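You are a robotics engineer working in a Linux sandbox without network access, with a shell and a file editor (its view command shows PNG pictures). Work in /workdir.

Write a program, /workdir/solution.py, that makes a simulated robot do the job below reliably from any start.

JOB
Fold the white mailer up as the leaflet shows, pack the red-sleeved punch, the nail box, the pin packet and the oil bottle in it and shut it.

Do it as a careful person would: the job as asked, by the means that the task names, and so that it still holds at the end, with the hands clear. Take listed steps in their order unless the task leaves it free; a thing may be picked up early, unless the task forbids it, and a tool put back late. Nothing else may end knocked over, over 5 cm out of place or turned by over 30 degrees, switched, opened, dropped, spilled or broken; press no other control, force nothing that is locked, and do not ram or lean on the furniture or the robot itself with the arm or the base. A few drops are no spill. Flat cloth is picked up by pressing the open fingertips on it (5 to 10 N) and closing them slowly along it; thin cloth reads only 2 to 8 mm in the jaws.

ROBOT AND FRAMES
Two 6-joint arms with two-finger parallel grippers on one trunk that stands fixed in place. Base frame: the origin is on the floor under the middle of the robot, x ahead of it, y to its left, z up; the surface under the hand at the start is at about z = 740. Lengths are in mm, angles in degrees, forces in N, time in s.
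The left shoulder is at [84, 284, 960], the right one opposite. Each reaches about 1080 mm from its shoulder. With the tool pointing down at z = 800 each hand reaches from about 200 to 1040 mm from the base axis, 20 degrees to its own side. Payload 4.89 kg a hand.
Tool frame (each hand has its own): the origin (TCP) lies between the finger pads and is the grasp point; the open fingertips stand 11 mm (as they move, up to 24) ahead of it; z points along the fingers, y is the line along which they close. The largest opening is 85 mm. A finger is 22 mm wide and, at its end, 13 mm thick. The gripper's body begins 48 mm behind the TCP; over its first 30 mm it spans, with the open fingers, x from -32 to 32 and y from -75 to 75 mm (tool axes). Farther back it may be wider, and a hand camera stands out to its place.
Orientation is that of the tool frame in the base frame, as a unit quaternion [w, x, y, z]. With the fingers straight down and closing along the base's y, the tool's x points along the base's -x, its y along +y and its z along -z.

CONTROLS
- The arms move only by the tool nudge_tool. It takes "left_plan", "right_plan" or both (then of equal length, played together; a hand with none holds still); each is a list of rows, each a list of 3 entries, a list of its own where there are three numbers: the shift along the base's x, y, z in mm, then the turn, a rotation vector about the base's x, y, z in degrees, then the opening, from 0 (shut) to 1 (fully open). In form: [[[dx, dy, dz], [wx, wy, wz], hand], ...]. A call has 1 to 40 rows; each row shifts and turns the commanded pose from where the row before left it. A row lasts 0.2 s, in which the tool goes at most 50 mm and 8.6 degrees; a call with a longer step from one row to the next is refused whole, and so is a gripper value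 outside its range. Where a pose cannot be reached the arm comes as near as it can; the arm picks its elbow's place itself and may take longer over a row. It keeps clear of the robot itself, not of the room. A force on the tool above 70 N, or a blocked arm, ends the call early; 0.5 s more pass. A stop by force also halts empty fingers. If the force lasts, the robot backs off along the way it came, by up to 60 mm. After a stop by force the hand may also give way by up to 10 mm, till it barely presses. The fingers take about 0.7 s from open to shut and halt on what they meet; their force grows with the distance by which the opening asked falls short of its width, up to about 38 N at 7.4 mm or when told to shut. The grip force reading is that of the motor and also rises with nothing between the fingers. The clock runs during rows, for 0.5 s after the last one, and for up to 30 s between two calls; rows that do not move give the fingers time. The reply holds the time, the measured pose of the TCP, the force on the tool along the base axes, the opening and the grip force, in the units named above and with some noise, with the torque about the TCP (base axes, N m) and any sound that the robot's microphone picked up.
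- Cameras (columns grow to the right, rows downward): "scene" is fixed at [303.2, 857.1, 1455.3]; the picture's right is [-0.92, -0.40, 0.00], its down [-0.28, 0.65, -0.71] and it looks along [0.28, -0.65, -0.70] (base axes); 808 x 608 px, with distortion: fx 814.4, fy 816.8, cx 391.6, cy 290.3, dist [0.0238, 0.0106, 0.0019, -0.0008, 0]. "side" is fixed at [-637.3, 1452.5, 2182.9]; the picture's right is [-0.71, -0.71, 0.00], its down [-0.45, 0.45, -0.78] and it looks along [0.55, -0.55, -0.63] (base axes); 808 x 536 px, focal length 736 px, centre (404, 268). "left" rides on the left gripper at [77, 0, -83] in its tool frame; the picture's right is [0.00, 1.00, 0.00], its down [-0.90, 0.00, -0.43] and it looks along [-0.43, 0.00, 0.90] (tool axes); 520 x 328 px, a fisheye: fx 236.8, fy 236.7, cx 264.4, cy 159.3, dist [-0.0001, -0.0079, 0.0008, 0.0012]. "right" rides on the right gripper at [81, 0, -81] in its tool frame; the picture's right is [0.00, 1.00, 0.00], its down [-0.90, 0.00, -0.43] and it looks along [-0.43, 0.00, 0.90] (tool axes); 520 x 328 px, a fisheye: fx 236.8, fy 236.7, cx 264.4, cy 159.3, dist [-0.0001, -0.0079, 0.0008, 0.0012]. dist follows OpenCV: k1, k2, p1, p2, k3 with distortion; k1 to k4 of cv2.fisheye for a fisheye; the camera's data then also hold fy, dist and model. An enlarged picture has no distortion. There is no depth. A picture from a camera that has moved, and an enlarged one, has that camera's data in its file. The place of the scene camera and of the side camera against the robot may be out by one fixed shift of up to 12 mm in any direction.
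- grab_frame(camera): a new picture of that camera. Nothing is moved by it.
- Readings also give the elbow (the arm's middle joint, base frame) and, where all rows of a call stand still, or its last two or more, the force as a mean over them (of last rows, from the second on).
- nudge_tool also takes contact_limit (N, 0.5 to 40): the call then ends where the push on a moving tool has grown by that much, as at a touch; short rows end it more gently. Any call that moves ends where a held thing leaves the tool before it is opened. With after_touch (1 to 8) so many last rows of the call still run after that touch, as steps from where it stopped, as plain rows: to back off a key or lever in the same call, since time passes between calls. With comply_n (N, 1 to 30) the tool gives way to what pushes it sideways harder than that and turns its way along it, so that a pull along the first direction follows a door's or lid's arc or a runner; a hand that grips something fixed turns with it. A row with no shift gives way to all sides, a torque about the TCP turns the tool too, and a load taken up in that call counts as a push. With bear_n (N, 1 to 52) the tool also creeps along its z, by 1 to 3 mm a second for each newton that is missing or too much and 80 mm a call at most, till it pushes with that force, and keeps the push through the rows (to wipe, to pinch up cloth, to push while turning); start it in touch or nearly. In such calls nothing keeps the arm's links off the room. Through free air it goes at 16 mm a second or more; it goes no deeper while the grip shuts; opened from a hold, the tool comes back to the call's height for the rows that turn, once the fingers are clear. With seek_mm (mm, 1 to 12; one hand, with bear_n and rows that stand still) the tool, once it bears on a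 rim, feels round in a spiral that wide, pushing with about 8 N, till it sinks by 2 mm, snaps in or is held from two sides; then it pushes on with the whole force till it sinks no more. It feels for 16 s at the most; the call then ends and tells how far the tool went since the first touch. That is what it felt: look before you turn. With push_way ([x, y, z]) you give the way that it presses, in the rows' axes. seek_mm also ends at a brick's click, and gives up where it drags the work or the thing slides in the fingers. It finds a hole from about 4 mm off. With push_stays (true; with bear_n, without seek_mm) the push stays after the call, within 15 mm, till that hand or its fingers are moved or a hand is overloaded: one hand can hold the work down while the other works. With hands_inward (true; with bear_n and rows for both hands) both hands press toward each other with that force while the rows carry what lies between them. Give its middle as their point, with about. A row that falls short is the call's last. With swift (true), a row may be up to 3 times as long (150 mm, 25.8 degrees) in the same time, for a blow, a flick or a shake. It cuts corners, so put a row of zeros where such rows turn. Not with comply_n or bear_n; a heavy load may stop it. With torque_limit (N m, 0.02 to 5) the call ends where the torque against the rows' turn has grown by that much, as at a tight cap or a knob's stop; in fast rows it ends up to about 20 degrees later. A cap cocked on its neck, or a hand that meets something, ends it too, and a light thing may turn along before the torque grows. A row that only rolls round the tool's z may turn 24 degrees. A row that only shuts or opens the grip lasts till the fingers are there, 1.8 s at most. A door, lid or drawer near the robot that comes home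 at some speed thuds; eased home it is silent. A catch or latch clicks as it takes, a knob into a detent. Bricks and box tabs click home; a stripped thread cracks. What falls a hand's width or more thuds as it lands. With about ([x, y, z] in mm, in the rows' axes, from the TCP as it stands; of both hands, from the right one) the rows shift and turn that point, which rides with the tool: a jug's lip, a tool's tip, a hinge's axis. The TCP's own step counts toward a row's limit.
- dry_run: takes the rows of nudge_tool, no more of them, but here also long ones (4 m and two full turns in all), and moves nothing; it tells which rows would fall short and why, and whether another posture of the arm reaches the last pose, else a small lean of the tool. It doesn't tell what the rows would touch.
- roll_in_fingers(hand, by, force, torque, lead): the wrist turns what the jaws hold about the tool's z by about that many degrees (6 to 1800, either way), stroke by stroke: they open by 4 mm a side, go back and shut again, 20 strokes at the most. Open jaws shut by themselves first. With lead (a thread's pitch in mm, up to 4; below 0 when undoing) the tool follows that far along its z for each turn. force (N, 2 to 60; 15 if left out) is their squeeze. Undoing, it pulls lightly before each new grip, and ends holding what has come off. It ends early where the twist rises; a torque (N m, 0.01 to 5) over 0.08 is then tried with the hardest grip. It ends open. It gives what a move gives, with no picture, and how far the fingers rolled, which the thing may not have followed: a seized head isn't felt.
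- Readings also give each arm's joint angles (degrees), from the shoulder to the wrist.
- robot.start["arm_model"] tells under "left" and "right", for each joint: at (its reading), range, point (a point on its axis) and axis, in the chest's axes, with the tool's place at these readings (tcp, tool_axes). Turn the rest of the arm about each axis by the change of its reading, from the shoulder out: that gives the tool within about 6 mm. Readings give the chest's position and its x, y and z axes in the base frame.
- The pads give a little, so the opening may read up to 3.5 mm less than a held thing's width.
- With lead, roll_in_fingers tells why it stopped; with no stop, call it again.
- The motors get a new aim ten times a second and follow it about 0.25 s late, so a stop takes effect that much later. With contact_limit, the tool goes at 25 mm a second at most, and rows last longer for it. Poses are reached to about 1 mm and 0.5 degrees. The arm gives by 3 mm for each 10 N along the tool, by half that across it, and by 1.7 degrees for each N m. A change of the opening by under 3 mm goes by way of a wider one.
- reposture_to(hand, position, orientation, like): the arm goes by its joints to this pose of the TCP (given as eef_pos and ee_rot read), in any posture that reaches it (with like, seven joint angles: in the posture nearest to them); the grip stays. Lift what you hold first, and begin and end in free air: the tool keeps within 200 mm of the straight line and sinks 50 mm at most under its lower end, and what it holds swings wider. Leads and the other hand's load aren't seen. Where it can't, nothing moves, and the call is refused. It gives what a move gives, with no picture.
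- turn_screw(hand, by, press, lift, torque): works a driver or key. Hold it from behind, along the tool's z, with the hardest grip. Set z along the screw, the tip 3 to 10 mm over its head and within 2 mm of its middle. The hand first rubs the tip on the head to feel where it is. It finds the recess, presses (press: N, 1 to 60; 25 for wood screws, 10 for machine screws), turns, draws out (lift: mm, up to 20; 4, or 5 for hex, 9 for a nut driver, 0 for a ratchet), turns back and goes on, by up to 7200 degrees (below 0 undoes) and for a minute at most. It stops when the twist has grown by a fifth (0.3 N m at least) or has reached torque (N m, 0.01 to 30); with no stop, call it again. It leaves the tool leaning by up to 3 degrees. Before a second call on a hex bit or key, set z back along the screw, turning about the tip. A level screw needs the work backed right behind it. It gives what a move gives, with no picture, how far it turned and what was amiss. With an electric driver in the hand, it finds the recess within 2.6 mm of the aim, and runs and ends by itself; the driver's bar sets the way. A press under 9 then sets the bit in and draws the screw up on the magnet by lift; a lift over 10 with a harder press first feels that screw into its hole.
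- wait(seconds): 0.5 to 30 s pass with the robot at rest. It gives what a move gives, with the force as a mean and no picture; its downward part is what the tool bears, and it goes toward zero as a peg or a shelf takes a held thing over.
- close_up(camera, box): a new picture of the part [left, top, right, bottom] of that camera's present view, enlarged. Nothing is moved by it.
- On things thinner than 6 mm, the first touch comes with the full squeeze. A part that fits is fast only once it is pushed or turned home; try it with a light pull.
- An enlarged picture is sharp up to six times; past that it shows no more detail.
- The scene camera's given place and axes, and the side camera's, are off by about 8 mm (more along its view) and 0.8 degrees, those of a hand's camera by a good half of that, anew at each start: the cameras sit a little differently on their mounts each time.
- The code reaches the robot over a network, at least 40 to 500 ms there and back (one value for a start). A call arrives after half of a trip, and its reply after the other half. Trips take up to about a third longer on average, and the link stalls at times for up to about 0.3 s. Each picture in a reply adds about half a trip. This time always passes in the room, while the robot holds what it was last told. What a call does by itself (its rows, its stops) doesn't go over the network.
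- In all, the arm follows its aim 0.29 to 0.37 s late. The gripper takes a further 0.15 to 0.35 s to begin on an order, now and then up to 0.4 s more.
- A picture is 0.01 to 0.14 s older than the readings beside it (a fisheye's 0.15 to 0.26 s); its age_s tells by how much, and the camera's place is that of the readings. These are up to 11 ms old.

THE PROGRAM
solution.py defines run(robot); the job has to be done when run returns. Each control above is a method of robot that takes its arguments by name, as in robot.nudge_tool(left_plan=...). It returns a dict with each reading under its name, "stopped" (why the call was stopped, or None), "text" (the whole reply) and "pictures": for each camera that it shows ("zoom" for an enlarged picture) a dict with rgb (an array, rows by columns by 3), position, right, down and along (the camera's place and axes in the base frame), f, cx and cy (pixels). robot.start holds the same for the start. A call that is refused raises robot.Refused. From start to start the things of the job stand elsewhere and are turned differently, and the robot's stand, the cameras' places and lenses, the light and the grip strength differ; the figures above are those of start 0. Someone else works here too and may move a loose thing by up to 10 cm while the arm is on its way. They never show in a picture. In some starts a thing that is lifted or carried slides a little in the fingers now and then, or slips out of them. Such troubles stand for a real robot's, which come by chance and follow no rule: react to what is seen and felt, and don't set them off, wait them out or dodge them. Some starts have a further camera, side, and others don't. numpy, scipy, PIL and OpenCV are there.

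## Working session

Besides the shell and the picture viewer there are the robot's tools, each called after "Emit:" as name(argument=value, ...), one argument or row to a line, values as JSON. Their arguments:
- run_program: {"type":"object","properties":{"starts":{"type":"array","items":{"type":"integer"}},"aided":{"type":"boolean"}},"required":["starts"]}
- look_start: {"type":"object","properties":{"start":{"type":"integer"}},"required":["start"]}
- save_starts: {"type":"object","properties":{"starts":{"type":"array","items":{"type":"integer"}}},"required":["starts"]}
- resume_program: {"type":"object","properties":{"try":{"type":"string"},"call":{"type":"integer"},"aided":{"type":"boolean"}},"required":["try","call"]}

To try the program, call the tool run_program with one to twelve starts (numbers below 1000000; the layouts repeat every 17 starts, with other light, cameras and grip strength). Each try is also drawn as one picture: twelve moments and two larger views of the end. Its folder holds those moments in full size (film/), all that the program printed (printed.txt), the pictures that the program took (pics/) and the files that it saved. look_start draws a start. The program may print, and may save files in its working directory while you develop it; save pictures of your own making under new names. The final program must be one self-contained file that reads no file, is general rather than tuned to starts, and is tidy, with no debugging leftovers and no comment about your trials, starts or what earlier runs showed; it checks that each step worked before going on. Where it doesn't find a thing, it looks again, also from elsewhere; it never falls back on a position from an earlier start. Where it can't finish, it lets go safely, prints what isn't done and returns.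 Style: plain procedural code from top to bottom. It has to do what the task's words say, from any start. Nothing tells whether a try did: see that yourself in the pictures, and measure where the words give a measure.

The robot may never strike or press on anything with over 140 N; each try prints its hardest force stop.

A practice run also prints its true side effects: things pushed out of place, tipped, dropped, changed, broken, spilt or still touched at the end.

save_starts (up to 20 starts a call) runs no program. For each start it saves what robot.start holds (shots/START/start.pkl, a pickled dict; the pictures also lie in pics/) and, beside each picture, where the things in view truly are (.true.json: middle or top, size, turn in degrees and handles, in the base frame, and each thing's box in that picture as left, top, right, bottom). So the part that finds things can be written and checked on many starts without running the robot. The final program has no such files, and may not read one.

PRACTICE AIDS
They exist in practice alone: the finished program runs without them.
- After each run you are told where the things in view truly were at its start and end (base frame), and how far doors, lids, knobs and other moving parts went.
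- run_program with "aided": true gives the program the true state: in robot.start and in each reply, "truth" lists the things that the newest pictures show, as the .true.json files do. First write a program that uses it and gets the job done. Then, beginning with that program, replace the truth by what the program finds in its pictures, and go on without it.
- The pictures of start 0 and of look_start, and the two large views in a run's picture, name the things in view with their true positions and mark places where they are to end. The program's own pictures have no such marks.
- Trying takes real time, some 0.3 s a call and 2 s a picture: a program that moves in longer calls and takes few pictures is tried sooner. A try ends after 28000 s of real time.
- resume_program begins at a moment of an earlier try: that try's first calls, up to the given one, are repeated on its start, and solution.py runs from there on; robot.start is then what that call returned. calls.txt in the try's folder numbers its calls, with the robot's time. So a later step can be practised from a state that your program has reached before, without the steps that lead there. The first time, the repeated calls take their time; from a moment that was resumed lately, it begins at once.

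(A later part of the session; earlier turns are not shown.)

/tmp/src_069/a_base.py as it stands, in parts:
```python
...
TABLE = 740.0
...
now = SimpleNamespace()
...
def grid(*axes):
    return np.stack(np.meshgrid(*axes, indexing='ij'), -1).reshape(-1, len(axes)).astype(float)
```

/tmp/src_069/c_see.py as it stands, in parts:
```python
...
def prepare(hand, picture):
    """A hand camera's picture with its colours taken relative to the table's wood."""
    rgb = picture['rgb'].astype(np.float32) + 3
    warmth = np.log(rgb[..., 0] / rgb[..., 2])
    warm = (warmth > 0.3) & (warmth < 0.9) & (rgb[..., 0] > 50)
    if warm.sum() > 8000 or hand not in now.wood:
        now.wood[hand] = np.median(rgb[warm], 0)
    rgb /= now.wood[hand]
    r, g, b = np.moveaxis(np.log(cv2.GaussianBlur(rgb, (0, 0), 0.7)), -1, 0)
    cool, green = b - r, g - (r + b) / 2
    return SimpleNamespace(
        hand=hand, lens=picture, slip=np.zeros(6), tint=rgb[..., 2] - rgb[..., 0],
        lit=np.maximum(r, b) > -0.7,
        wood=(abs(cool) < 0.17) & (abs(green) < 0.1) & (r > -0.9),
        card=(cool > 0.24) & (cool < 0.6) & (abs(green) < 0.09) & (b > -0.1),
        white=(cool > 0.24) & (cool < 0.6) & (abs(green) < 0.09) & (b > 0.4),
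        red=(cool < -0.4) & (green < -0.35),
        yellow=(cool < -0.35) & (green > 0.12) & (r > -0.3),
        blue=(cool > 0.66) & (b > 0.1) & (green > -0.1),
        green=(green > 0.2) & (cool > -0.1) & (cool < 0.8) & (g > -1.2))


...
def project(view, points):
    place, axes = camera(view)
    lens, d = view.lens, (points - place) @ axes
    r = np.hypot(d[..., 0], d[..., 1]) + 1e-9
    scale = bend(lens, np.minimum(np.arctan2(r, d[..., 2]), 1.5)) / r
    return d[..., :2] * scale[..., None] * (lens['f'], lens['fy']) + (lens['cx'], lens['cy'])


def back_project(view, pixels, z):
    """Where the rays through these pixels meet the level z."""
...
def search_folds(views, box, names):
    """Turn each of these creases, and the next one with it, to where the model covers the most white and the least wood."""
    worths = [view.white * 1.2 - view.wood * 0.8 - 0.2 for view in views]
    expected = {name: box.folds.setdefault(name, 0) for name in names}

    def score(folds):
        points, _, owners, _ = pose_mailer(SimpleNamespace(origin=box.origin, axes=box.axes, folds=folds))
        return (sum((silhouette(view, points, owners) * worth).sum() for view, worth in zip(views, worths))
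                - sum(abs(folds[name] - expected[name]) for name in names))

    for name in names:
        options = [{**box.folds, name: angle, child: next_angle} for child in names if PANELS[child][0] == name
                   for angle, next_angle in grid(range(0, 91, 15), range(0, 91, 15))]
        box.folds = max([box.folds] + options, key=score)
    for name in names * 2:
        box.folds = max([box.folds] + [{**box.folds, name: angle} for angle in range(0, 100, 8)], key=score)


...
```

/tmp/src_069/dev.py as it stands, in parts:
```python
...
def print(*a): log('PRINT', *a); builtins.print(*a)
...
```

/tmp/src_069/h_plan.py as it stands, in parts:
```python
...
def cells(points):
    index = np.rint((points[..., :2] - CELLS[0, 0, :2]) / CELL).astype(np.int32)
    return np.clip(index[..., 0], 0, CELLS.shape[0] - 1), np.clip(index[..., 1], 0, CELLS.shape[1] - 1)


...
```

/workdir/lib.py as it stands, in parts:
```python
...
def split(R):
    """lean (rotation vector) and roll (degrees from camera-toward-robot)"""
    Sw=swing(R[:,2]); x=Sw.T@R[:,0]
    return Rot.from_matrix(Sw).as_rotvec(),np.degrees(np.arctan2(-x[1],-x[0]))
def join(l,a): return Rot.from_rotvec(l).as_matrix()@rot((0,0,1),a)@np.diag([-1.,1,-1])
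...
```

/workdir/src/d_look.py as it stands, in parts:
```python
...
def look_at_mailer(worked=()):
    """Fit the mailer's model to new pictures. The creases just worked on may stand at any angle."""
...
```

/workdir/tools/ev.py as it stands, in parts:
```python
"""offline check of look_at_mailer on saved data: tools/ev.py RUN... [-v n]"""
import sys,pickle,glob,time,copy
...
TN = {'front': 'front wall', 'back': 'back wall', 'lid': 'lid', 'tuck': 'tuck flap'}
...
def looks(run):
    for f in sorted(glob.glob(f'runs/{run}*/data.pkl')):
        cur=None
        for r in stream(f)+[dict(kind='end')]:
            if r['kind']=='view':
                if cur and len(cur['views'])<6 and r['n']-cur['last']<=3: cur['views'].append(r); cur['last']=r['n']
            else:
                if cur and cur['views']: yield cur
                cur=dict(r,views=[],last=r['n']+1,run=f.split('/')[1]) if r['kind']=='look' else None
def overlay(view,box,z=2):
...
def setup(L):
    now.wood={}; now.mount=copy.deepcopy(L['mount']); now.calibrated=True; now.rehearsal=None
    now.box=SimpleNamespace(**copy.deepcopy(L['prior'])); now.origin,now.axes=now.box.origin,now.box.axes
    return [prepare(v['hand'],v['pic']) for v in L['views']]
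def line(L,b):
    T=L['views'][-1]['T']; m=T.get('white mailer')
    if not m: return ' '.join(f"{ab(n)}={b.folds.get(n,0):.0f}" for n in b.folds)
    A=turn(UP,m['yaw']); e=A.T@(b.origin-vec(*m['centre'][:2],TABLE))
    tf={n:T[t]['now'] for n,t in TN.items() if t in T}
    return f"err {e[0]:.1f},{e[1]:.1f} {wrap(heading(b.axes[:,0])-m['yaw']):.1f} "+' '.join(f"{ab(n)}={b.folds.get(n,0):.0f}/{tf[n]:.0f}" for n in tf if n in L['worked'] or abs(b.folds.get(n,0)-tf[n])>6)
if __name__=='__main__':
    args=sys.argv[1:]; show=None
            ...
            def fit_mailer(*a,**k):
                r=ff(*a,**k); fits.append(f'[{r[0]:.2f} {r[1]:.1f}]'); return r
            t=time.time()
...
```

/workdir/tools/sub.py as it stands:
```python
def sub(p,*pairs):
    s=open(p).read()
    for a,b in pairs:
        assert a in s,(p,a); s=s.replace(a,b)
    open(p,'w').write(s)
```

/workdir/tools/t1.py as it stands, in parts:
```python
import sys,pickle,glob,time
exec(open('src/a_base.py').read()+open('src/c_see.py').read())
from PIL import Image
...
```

View /workdir/runs/072_start25/film.png

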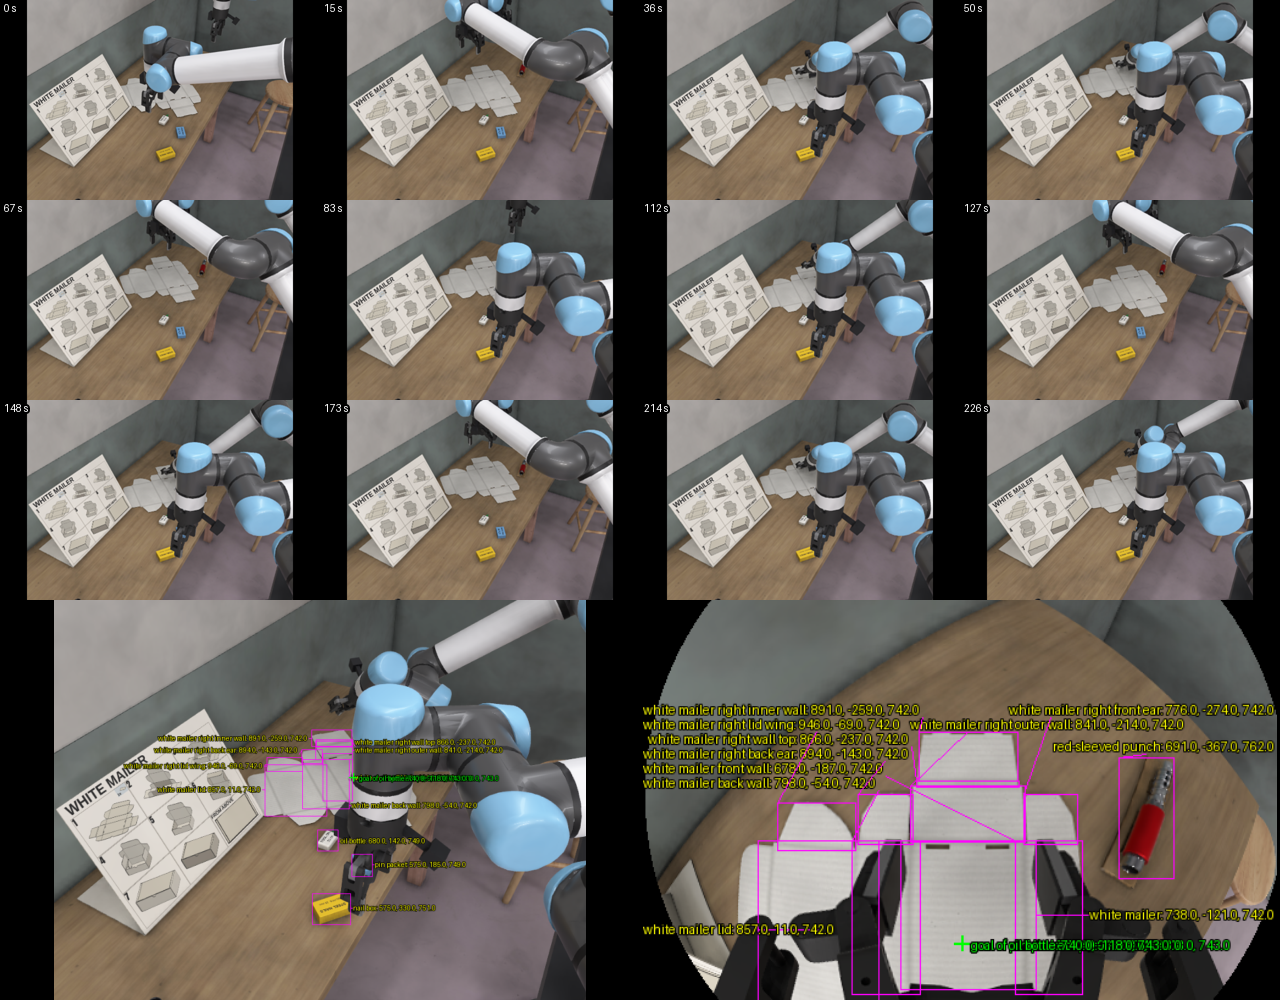

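```bash
cd /workdir && cat > tools/evall.py <<'E'
"""offline: all saved looks; prints only the poor ones. tools/evall.py RUN... [-k substring of worked]"""
import sys
exec(open('tools/ev.py').read().split("if __name__")[0])
from multiprocessing import Pool
cv2.setNumThreads(1)
def one(L):
    global look, fit_mailer
    V=setup(L); pairs=[V[i:i+2] for i in range(0,len(V),2)]; used=[]; fits=[]
    def look(st):
        used.append(pairs[min(len(used),len(pairs)-1)]); return used[-1]
    ff=fit_mailer
    def fit_mailer(*a,**k):
        r=ff(*a,**k); fits.append(f'[{r[0]:.2f} {r[1]:.1f}]'); return r
    try: look_at_mailer(L['worked']); s=''
    except Trouble as e: s='TROUBLE'
    fit_mailer=ff
    T=L['views'][-1]['T']; m=T.get('white mailer'); b=now.box
    if not m: return None
    e=np.linalg.norm(b.origin[:2]-m['centre'][:2]); t=L['views'][-1]['t']
    fe=max([abs(b.folds.get(n,0)-T[TN[n]]['now']) for n in L['worked'] if TN[n] in T and T[TN[n]]['t']>t-3]+[0])
    return e,fe,len(fits),f"{L['run']} {L['n']} {line(L,b)} {' '.join(fits)} {s}"
if __name__=='__main__':
    args=sys.argv[1:]; key=None
    if '-k' in args: i=args.index('-k'); key=args[i+1]; args=args[:i]
    R=[]
    with Pool(2) as p:
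        for run in args:
            for f in sorted(glob.glob(f'runs/{run}*/data.pkl')):
                R+=[r for r in p.map(one,[L for L in looks(f.split('/')[1]) if key is None or key in ' '.join(L['worked'])],1) if r]
    for e,fe,n,s in R:
        if e>2.7 or fe>11 or n>1: print(s[:170])
    E=np.array([r[:2] for r in R]); print(len(R),'pos',np.percentile(E[:,0],(50,90,100)).round(1),'fold',np.percentile(E[:,1],(50,90,100)).round(1))
E
python3 - <<'E'
import sys
exec(open('tools/ev.py').read().split("if __name__")[0])
rows=[]
for run,n in (('072_start19',267),('072_start29',284),('072_start33',266)):
    L=[L for L in looks(run) if L['n']==n][0]; V=setup(L)[:2]; r=[]
    for v in V:
        im=v.lens['rgb'].copy(); m=np.zeros_like(im); m[v.wood]=(150,90,0); m[v.card]=(0,120,255); m[v.white]=(255,255,255)
        c=project(v,now.origin+(0,0,70)).astype(int); sl=np.s_[max(c[1]-70,0):c[1]+70,c[0]-110:c[0]+110]
        r+= [cv2.resize(a[sl],(440,280),interpolation=cv2.INTER_NEAREST) for a in (im,m)]
    rows.append(np.hstack(r))
Image.fromarray(np.vstack(rows)).save('v/s.png')
E
```

```text
(no output)
```

View /workdir/v/s.png

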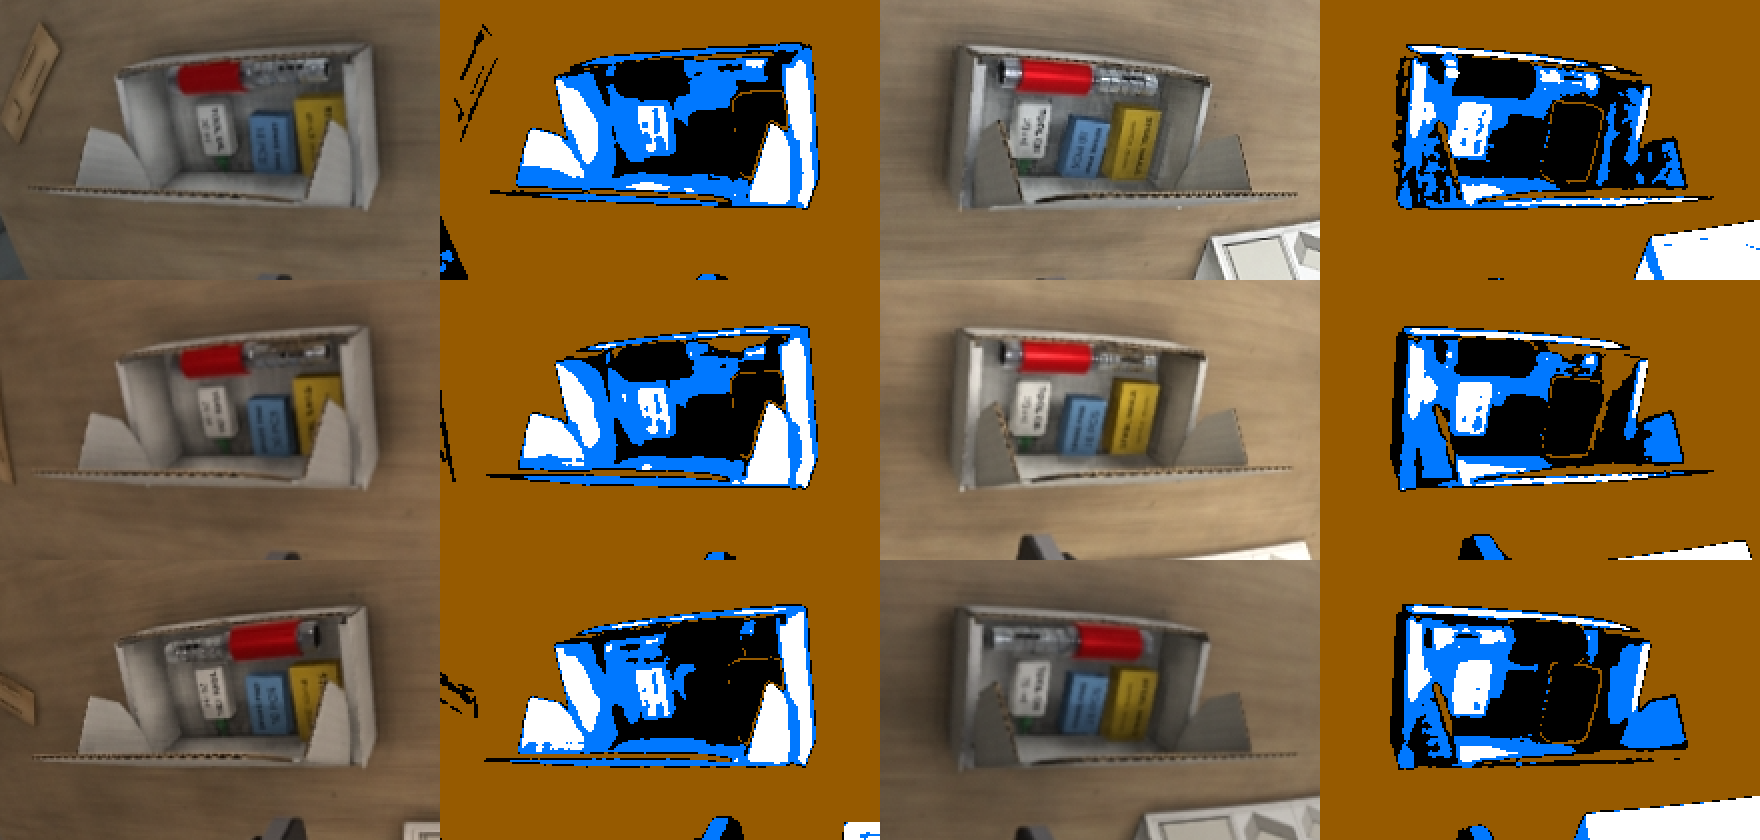

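```bash
cd /workdir && (time python3 tools/evall.py 072 067 068 069 > /tmp/before.txt) 2>&1 | grep real; cat /tmp/before.txt; python3 - <<'E'
import sys; sys.path.insert(0,'tools')
from sub import sub
sub('src/c_see.py',("        card=(cool","        grey=(cool > 0.17) & (cool < 0.6) & (abs(green) < 0.09) & (b > -0.45),\n        card=(cool"),
('''    """Turn each of these creases, and the next one with it, to where the model covers the most white and the least wood."""
    worths = [view.white * 1.2 - view.wood * 0.8 - 0.2 for view in views]
''','''    """Turn each of these creases, and the next one with it, to where the model covers the most card and the least wood."""
    def worth_of(view):
        height, breadth = view.wood.shape
        behind = back_project(view, grid(range(height), range(breadth))[:, ::-1], TABLE)
        over_table = now.inland[cells(behind)].reshape(height, breadth) > 10
        return (view.white | view.grey & over_table) * 1.2 - view.wood * 0.8 - 0.2

    worths = [worth_of(view) for view in views]
'''))
sub('tools/ev.py',("        cur=None\n","        cur=None; inland=None\n"),("            if r['kind']=='view':","            if r['kind']=='map': inland=r['inland']\n            if r['kind']=='view':"),("cur=dict(r,views=[],","cur=dict(r,inland=inland,views=[],"),("now.wood={}; now.mount","now.inland=L['inland']; now.wood={}; now.mount"))
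E
```

```text
real	2m34.002s
072_start19 267 err -1.4,0.6 0.4 li=28/29 lw=1/83 rw=89/82 [0.77 0.8] 
072_start19 275 err -2.2,-0.8 0.5 li=27/28 lw=12/82 rw=86/82 [0.63 0.8] [0.85 0.9] 
072_start19 285 err -0.4,-0.3 0.2 li=24/27 lw=6/82 rw=88/82 [0.70 0.8] 
072_start19 292 err -0.7,0.6 -0.5 li=24/22 lw=20/73 rw=70/69 [0.81 0.8] 
072_start21 99 err -0.3,-1.4 -0.2 fr=96/84 lfe=72/76 lbe=85/68 [0.95 0.7] 
072_start21 259 err -0.2,0.3 -0.2 fr=96/86 li=28/29 lw=13/83 rw=85/82 [0.68 0.7] [0.93 0.9] 
072_start21 269 err 0.3,-0.4 0.2 fr=97/86 ba=93/86 li=27/28 lw=7/82 rw=86/82 [0.78 0.7] 
072_start21 276 err 0.1,-1.0 0.2 fr=97/86 li=27/27 lw=4/82 rw=86/82 [0.74 0.7] 
072_start21 283 err -0.7,-0.9 -0.5 fr=97/86 li=22/21 lw=21/70 rw=74/72 [0.72 0.7] 
072_start24 144 err -1.1,-0.4 -0.3 lfe=72/76 lbe=78/67 rbe=77/71 [0.94 0.7] 
072_start26 100 err 0.7,-1.3 0.2 lfe=72/72 lbe=83/69 [0.96 0.7] 
072_start29 284 err -0.4,-0.1 -0.2 ba=92/86 li=27/29 lw=1/83 rw=89/82 [0.75 0.8] 
072_start29 291 err -1.3,0.5 -0.2 li=23/22 lw=12/73 rw=53/52 [0.77 0.7] 
072_start29 298 err 0.0,0.1 -0.1 li=24/22 lw=32/73 rw=51/51 [0.80 0.7] 
072_start30 108 err 0.7,0.4 -0.3 lfe=72/70 lbe=85/70 [0.92 0.6] 
072_start30 278 err 0.2,5.9 0.1 li=82/91 tu=98/88 [0.76 0.8] 
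072_start33 110 err -0.1,-0.2 0.5 fr=93/85 lfe=72/73 lbe=84/72 [0.96 0.7] 
072_start33 266 err 0.5,0.2 -0.2 fr=93/86 li=26/28 lw=3/82 rw=89/82 [0.72 0.8] 
072_start33 273 err 0.4,1.0 0.0 fr=93/86 li=24/22 lw=5/67 rw=71/70 [0.76 0.8] 
072_start33 280 err 0.1,1.6 -0.9 fr=93/86 li=32/22 lw=5/64 rw=71/69 [0.72 0.8] 
067_start0 108 err 1.0,-0.1 -0.1 fr=91/84 lfe=72/77 lbe=83/71 [0.92 0.7] 
068_start5 91 err 0.3,-1.1 -0.1 lfe=72/68 lbe=83/68 [0.96 0.7] 
068_start5 152 err 0.3,0.1 0.2 ba=83/85 lbe=89/81 lo=52/51 lt=52/56 li=85/38 rt=-12/-2 ri=-2/-14 [0.89 0.7] 
069_start16 222 err -0.5,-0.9 -0.2 ro=62/71 rt=87/2 ri=86/61 [0.89 0.7] 
069_start16 235 err -0.3,-0.1 0.1 lt=90/82 li=89/97 ro=46/66 rt=86/1 ri=89/71 [0.93 0.7] 
069_start16 248 err -1.9,-0.4 0.2 lt=89/83 li=89/96 ro=33/53 rt=63/-1 ri=13/73 [0.30 2.7] [0.22 2.0] [0.93 0.7] 
069_start4 99 err -0.2,-0.5 -0.3 lfe=70/68 lbe=84/68 rbe=75/68 [0.97 0.7] 
069_start4 173 err 1.5,-0.8 -0.7 ro=54/38 rt=44/64 ri=15/2 [0.81 0.7] 
069_start4 190 err 13.0,-1.0 0.2 rfe=89/101 rbe=89/100 ro=57/66 rt=85/65 ri=89/2 [0.71 1.3] 
318 pos [ 0.9  1.6 13. ] fold [ 0.  10.2 86.3]
```

```bash
cd /workdir && python3 tools/evall.py 072 067 068 069
```

```text
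072_start19 275 err -2.2,-0.8 0.5 li=27/28 lw=75/82 rw=86/82 [0.65 0.8] [0.83 0.9] 
072_start19 285 err -0.3,-0.3 0.3 li=24/27 lw=94/82 rw=87/82 [0.67 0.8] [0.72 0.8] 
072_start21 259 err -0.2,0.3 -0.3 fr=96/86 li=28/29 lw=50/83 rw=86/82 [0.68 0.7] [0.92 0.9] 
072_start30 278 err 0.2,5.9 0.1 li=82/91 tu=98/88 [0.76 0.8] 
067_start0 108 err 1.0,-0.1 -0.1 fr=91/84 lfe=72/77 lbe=83/71 [0.92 0.7] 
068_start5 152 err 0.3,0.0 0.2 ba=83/85 lbe=89/81 lo=52/51 lt=55/56 li=85/38 rt=-12/-2 ri=-2/-14 [0.89 0.7] 
069_start16 222 err -0.3,-0.6 0.0 ro=47/71 rt=37/2 ri=32/61 [0.95 0.7] 
069_start16 235 err -0.2,-0.1 0.1 lt=90/82 li=89/97 ro=46/66 rt=72/1 ri=2/71 [0.93 0.7] 
069_start16 248 err -2.0,-0.4 0.2 lt=89/83 li=89/96 ro=33/53 rt=83/-1 ri=-10/73 [0.26 1.7] [0.22 1.2] [0.92 0.7] 
069_start4 173 err 1.3,-0.7 -0.7 ro=47/38 rt=8/64 ri=61/2 [0.85 0.7] 
069_start4 190 err 4.3,-0.8 -0.1 rfe=89/101 rbe=89/100 ro=50/66 rt=22/65 ri=83/2 [0.73 0.9] 
318 pos [0.9 1.6 5.9] fold [ 0.   7.6 84. ]
```

```bash
cd /workdir; wc -l src/*; cat src/a_base.py src/b_arms.py
```

```text
   69 src/a_base.py
  249 src/b_arms.py
  325 src/c_see.py
   85 src/d_look.py
  144 src/dev.py
  257 src/e_fold.py
  117 src/f_pack.py
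   96 src/g_shut.py
  229 src/h_plan.py
   96 src/i_run.py
 1667 total
"""Fold the white mailer, pack the four things in it and shut it.

Lengths are in mm and angles in degrees. The mailer's own frame has its origin on the table under
the middle of its floor, u along the front wall to the right, v toward the lid and z up.
"""
import re
from types import SimpleNamespace

import cv2
import numpy as np
from scipy.spatial.transform import Rotation

HANDS = ('left', 'right')
TABLE = 740.0
CARD = 3.0
FULL = 85.0
UP = np.array([0.0, 0.0, 1.0])
FEET = {'left': np.array([60.0, 420.0, 960.0]), 'right': np.array([60.0, -420.0, 960.0])}

now = SimpleNamespace()


class Trouble(Exception):
    """A step that could not be done."""


# ---------------------------------------------------------------- geometry

def vec(*values):
    return np.array(values, float)


def unit(v):
    v = np.asarray(v, float)
    return v / np.linalg.norm(v, axis=-1, keepdims=True)


def sin(angle):
    return np.sin(np.radians(angle))


def cos(angle):
    return np.cos(np.radians(angle))


def wrap(angle):
    return (angle + 180) % 360 - 180


def heading(v):
    return np.degrees(np.arctan2(v[1], v[0]))


def flat(angle):
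    return vec(cos(angle), sin(angle), 0)


def turn(axis, angle):
    return spin(unit(axis) * np.radians(angle))


def spin(rotvec):
    return Rotation.from_rotvec(rotvec).as_matrix()


def grid(*axes):
    return np.stack(np.meshgrid(*axes, indexing='ij'), -1).reshape(-1, len(axes)).astype(float)


# ---------------------------------------------------------------- tool poses
# A waypoint is (place, axes, opening, least number of rows); None keeps what was before.

def pointing(camera_way, z=(0, 0, -1)):
    """Tool axes with the fingers along z and the camera on the given side."""
    z = unit(z)
    x = unit(camera_way - z * (z @ camera_way))
    return np.stack([x, np.cross(z, x), z], 1)


def leaning(angle, toward, camera_way=None):
    """Tool axes that lean from the upright toward one side."""
    toward = unit(toward)
    return pointing(toward if camera_way is None else camera_way, -toward * sin(angle) - UP * cos(angle))


def rolled(angle):
    """Upright tool axes; at zero the camera is on the robot's side."""
    return pointing(-flat(angle))


UPRIGHT = pointing((0, -1, 0))


def finger_reach(opening):
    """How far the fingertips stand ahead of the TCP."""
    return np.sqrt(57.2 ** 2 - (opening / 2 - 5.7) ** 2) - 32.8


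def tip_at(point, axes, opening, rows=1):
    return point - axes[:, 2] * finger_reach(opening), axes, opening, rows


def at(point, axes, opening=0, x=0, y=0, rows=1):
    """The fingertips' point (x, y) at a point of the mailer's frame, mirrored to the side at work."""
    to_base = now.axes * (now.side, 1, 1)
    point = now.origin + to_base @ (point - x * axes[:, 0] - y * axes[:, 1])
    return tip_at(point, pointing(to_base @ axes[:, 0], to_base @ axes[:, 2]), opening, rows)


def stay(rows, opening=None):
    return None, None, opening, rows


def shifted(hand, by, rows=1):
    return now.aim[hand][0] + by, None, None, rows


def within_reach(hand, place, axes):
    """The place, drawn toward the arm's foot as far as the arm needs."""
    places = place + np.outer(np.arange(0, 200, 10), unit((FEET[hand] - place) * (1, 1, 0)))
    strains = posture(hand, places, axes)[0]
    return places[np.argmax(strains < strains.min() + 1)] if np.linalg.norm(place - FEET[hand]) > 600 else place


def over(hand, waypoint, height):
    """The way to a waypoint that keeps this height over the table until it is above it."""
    start, end = (within_reach(hand, vec(*place[:2], max(place[2], TABLE + height)), axes)
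                  for place, axes, *_ in (now.aim[hand], waypoint))
    return [(start, None, None, 1), (end, waypoint[1], waypoint[2], 1), waypoint]


def set_frame(place, yaw):
    now.origin, now.axes = vec(place[0], place[1], TABLE), turn(UP, yaw)


def work_on(side):
    """Choose the right (1) or left (-1) side. Returns the hand that holds and the hand that folds."""
    now.side = side
    return HANDS[::side]


# ---------------------------------------------------------------- arms

def posture(hand, place, axes):
    """How far past its easy range the arm is at these poses, its last joint's angle, and its wrist's parts."""
    side = 1 if hand == 'left' else -1
    z = axes[..., 2]
    wrist = place - 242 * z
    out = wrist - FEET[hand]
    bearing = np.arctan2(out[..., 1], out[..., 0])
    bearing += side * np.arcsin(134 / np.maximum(np.hypot(out[..., 0], out[..., 1]), 134))
    normal = np.stack([-np.sin(bearing), np.cos(bearing), 0 * bearing], -1)
    link = unit(np.cross(z, normal) + 1e-9)
    span = np.linalg.norm(out - 100 * link + 134 * side * normal, axis=-1)
    roll = np.degrees(np.arctan2((np.cross(link, axes[..., 0]) * z).sum(-1), -(link * axes[..., 0]).sum(-1)))
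    strain = np.maximum.reduce([span - 795, 225 - span, 3 * (abs(roll) - 160), 0 * span])
    return strain, roll, np.stack([wrist, wrist - 100 * link, wrist - 100 * link + 134 * side * normal], -2)


def measured(hand):
    w, x, y, z = now.reply[hand + '_ee_rot']
    return vec(*now.reply[hand + '_eef_pos']), Rotation.from_quat([x, y, z, w]).as_matrix()


def force(hand):
    return vec(*now.reply[hand + '_contact_force'])


def width(hand):
    return now.reply[hand + '_width']


def resync(hand, share=1.0):
    """Bring the kept aim in line with the measured pose, less what the arm gives under its load."""
    (place, axes), push, (aim_place, aim_axes, opening) = measured(hand), force(hand), now.aim[hand]
    if np.linalg.norm(push) > 2.5:
        place = place - 0.15 * push - 0.15 * (push @ axes[:, 2]) * axes[:, 2]
    off = Rotation.from_matrix(axes @ aim_axes.T).as_rotvec()
    now.aim[hand] = aim_place + share * (place - aim_place), spin(share * off) @ aim_axes, opening


def lean_and_roll(axes):
    across = np.cross(-UP, axes[:, 2])
    lean = unit(across + 1e-12) * np.arctan2(np.linalg.norm(across), -axes[2, 2])
    return lean, heading(-spin(-lean) @ axes[:, 0])


def interpolate(hand, way, step, swing):
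    """One pose for each row along the waypoints. The tool rolls the way that its last joint allows."""
    (place, axes, opening), poses = now.aim[hand], []
    for waypoint in way:
        goal, goal_axes, goal_opening = (old if new is None else new for old, new in zip((place, axes, opening), waypoint))
        (lean, roll), (goal_lean, goal_roll) = lean_and_roll(axes), lean_and_roll(goal_axes)
        joint = posture(hand, goal, goal_axes)[1] - posture(hand, place, axes)[1]
        roll_by = joint + wrap(goal_roll - roll - joint)
        count = int(max(waypoint[3], np.ceil(np.linalg.norm(goal - place) / step), np.ceil(abs(roll_by) / swing)))
        while True:
            parts = np.linspace(0, 1, count + 1)
            turns = [spin(lean + (goal_lean - lean) * t) @ rolled(roll + roll_by * t) for t in parts]
            if Rotation.from_matrix([b @ a.T for a, b in zip(turns, turns[1:])]).magnitude().max() <= np.radians(swing):
                break
            count += 1
        poses += [(place + (goal - place) * t, r, opening + (goal_opening - opening) * t) for t, r in zip(parts[1:], turns[1:])]
        place, axes, opening = goal, goal_axes, goal_opening
    return poses


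def rows_for(hand, poses):
    return [[(b[0] - a[0]).tolist(), Rotation.from_matrix(b[1] @ a[1].T).as_rotvec(degrees=True).tolist(),
             float(np.clip(b[2] / FULL, 0, 1))] for a, b in zip([now.aim[hand]] + poses, poses)]


def move(ways, step=45, swing=8, **options):
    """Take each hand along its waypoints. Tells whether a touch that was asked for ended the move."""
    plans = {hand: interpolate(hand, way, step, swing) for hand, way in ways.items()}
    if now.rehearsal is not None:
        for hand, plan in plans.items():
            now.rehearsal[hand] += plan
            now.aim[hand] = plan[-1]
        return False
    while any(plans.values()):
        count = min(40, max(map(len, plans.values())))
        for hand, plan in plans.items():
            plan += [(plan or [now.aim[hand]])[-1]] * (count - len(plan))
        try:
            now.reply = now.robot.nudge_tool(**{hand + '_plan': rows_for(hand, plan[:count])
                                                for hand, plan in plans.items()}, **options)
        except now.robot.Refused as refusal:
            raise Trouble(f'a move was refused: {refusal}')
        text, stopped = now.reply['text'], now.reply['stopped'] or ''
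        row = re.search(r'row (\d+)', stopped)
        count = int(np.clip(int(row.group(1)), 1, count)) if row else count
        now.clicks += text.count('click')
        for hand, plan in plans.items():
            now.aim[hand] = plan[count - 1]
            if stopped or 'bear_n' in options or 'out of reach' in text:
                resync(hand)
            elif np.linalg.norm(force(hand)) < 2.5:
                resync(hand, 0.3)
            plan[:count] = interpolate(hand, [plan[count - 1] + (1,)], step, swing) if stopped else []
        for hand, least in list(now.held.items()):
            if width(hand) < least:
                del now.held[hand]
                raise Trouble(f'the {hand} hand lost its hold')
        if 'out of reach' in text:
            raise Trouble('a pose was out of reach')
        if 'as was asked' in stopped:
            return True
        if stopped and 'held thing' not in stopped:
            raise Trouble(stopped)
    return False


def feel_along(hand, way, limit=12):
    """Go slowly along a way that should be free."""
    if move({hand: way}, contact_limit=limit):
        raise Trouble(f'the {hand} hand met something in its way')


def bear(hand, newtons, way=(stay(6),)):
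    """Press down with this force, and go on pressing until the hand is moved again."""
    move({hand: way}, bear_n=newtons, push_stays=True, push_way=[0, 0, -1])


def press_at(hand, waypoint, newtons):
    """Come down gently on what lies at the waypoint and press on it."""
    if move({hand: [waypoint]}, contact_limit=5) and now.aim[hand][0][2] > waypoint[0][2] + 10:
        raise Trouble(f'the {hand} hand met something too high up')
    bear(hand, newtons)


def check_width(hand, least, most, what):
    if now.rehearsal is None and not least <= width(hand) <= most:
        raise Trouble(f'the {hand} hand missed {what}')


def check_hold(hand, least, most, what):
    """Make sure that the jaws have shut on a thing this wide, and watch the hold from now on."""
    check_width(hand, least, most, what)
    if now.rehearsal is None:
        now.held[hand] = least


def let_go(hand, opening, lift=110):
    now.held.pop(hand, None)
    move({hand: [shifted(hand, 3 * UP), stay(3, opening), shifted(hand, lift * UP, 3)]})


def park(hand):
    move({hand: over(hand, (vec(430, 500 if hand == 'left' else -500, 1060), rolled(0), FULL, 1), 320)})


def withdraw():
    """Put down what is held, open a little and draw the hands back the way that their fingers point, a free one first."""
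    for hand in sorted(HANDS, key=lambda hand: hand in now.held):
        if now.aim[hand][0][2] > TABLE + 280 and hand not in now.held:
            continue
        try:
            if now.held.pop(hand, None) and force(hand)[2] < 3:
                move({hand: [shifted(hand, (TABLE + 5 - now.aim[hand][0][2]) * UP)]}, contact_limit=5)
            back = -50 * now.aim[hand][1][:, 2]
            move({hand: [shifted(hand, 2 * UP), stay(3, min(FULL, width(hand) + 10)), shifted(hand, back, 5),
                         shifted(hand, back + 60 * UP, 3)]})
        except Trouble as trouble:
            print(f'withdraw: {trouble}')


def attempt(step, *arguments):
    """Do a step and tell whether it ran to its end. If not, the hands are drawn clear."""
    try:
        step(*arguments)
        return True
    except Trouble as trouble:
        print(f'{step.__name__}: {trouble}')
        withdraw()
        return False
```

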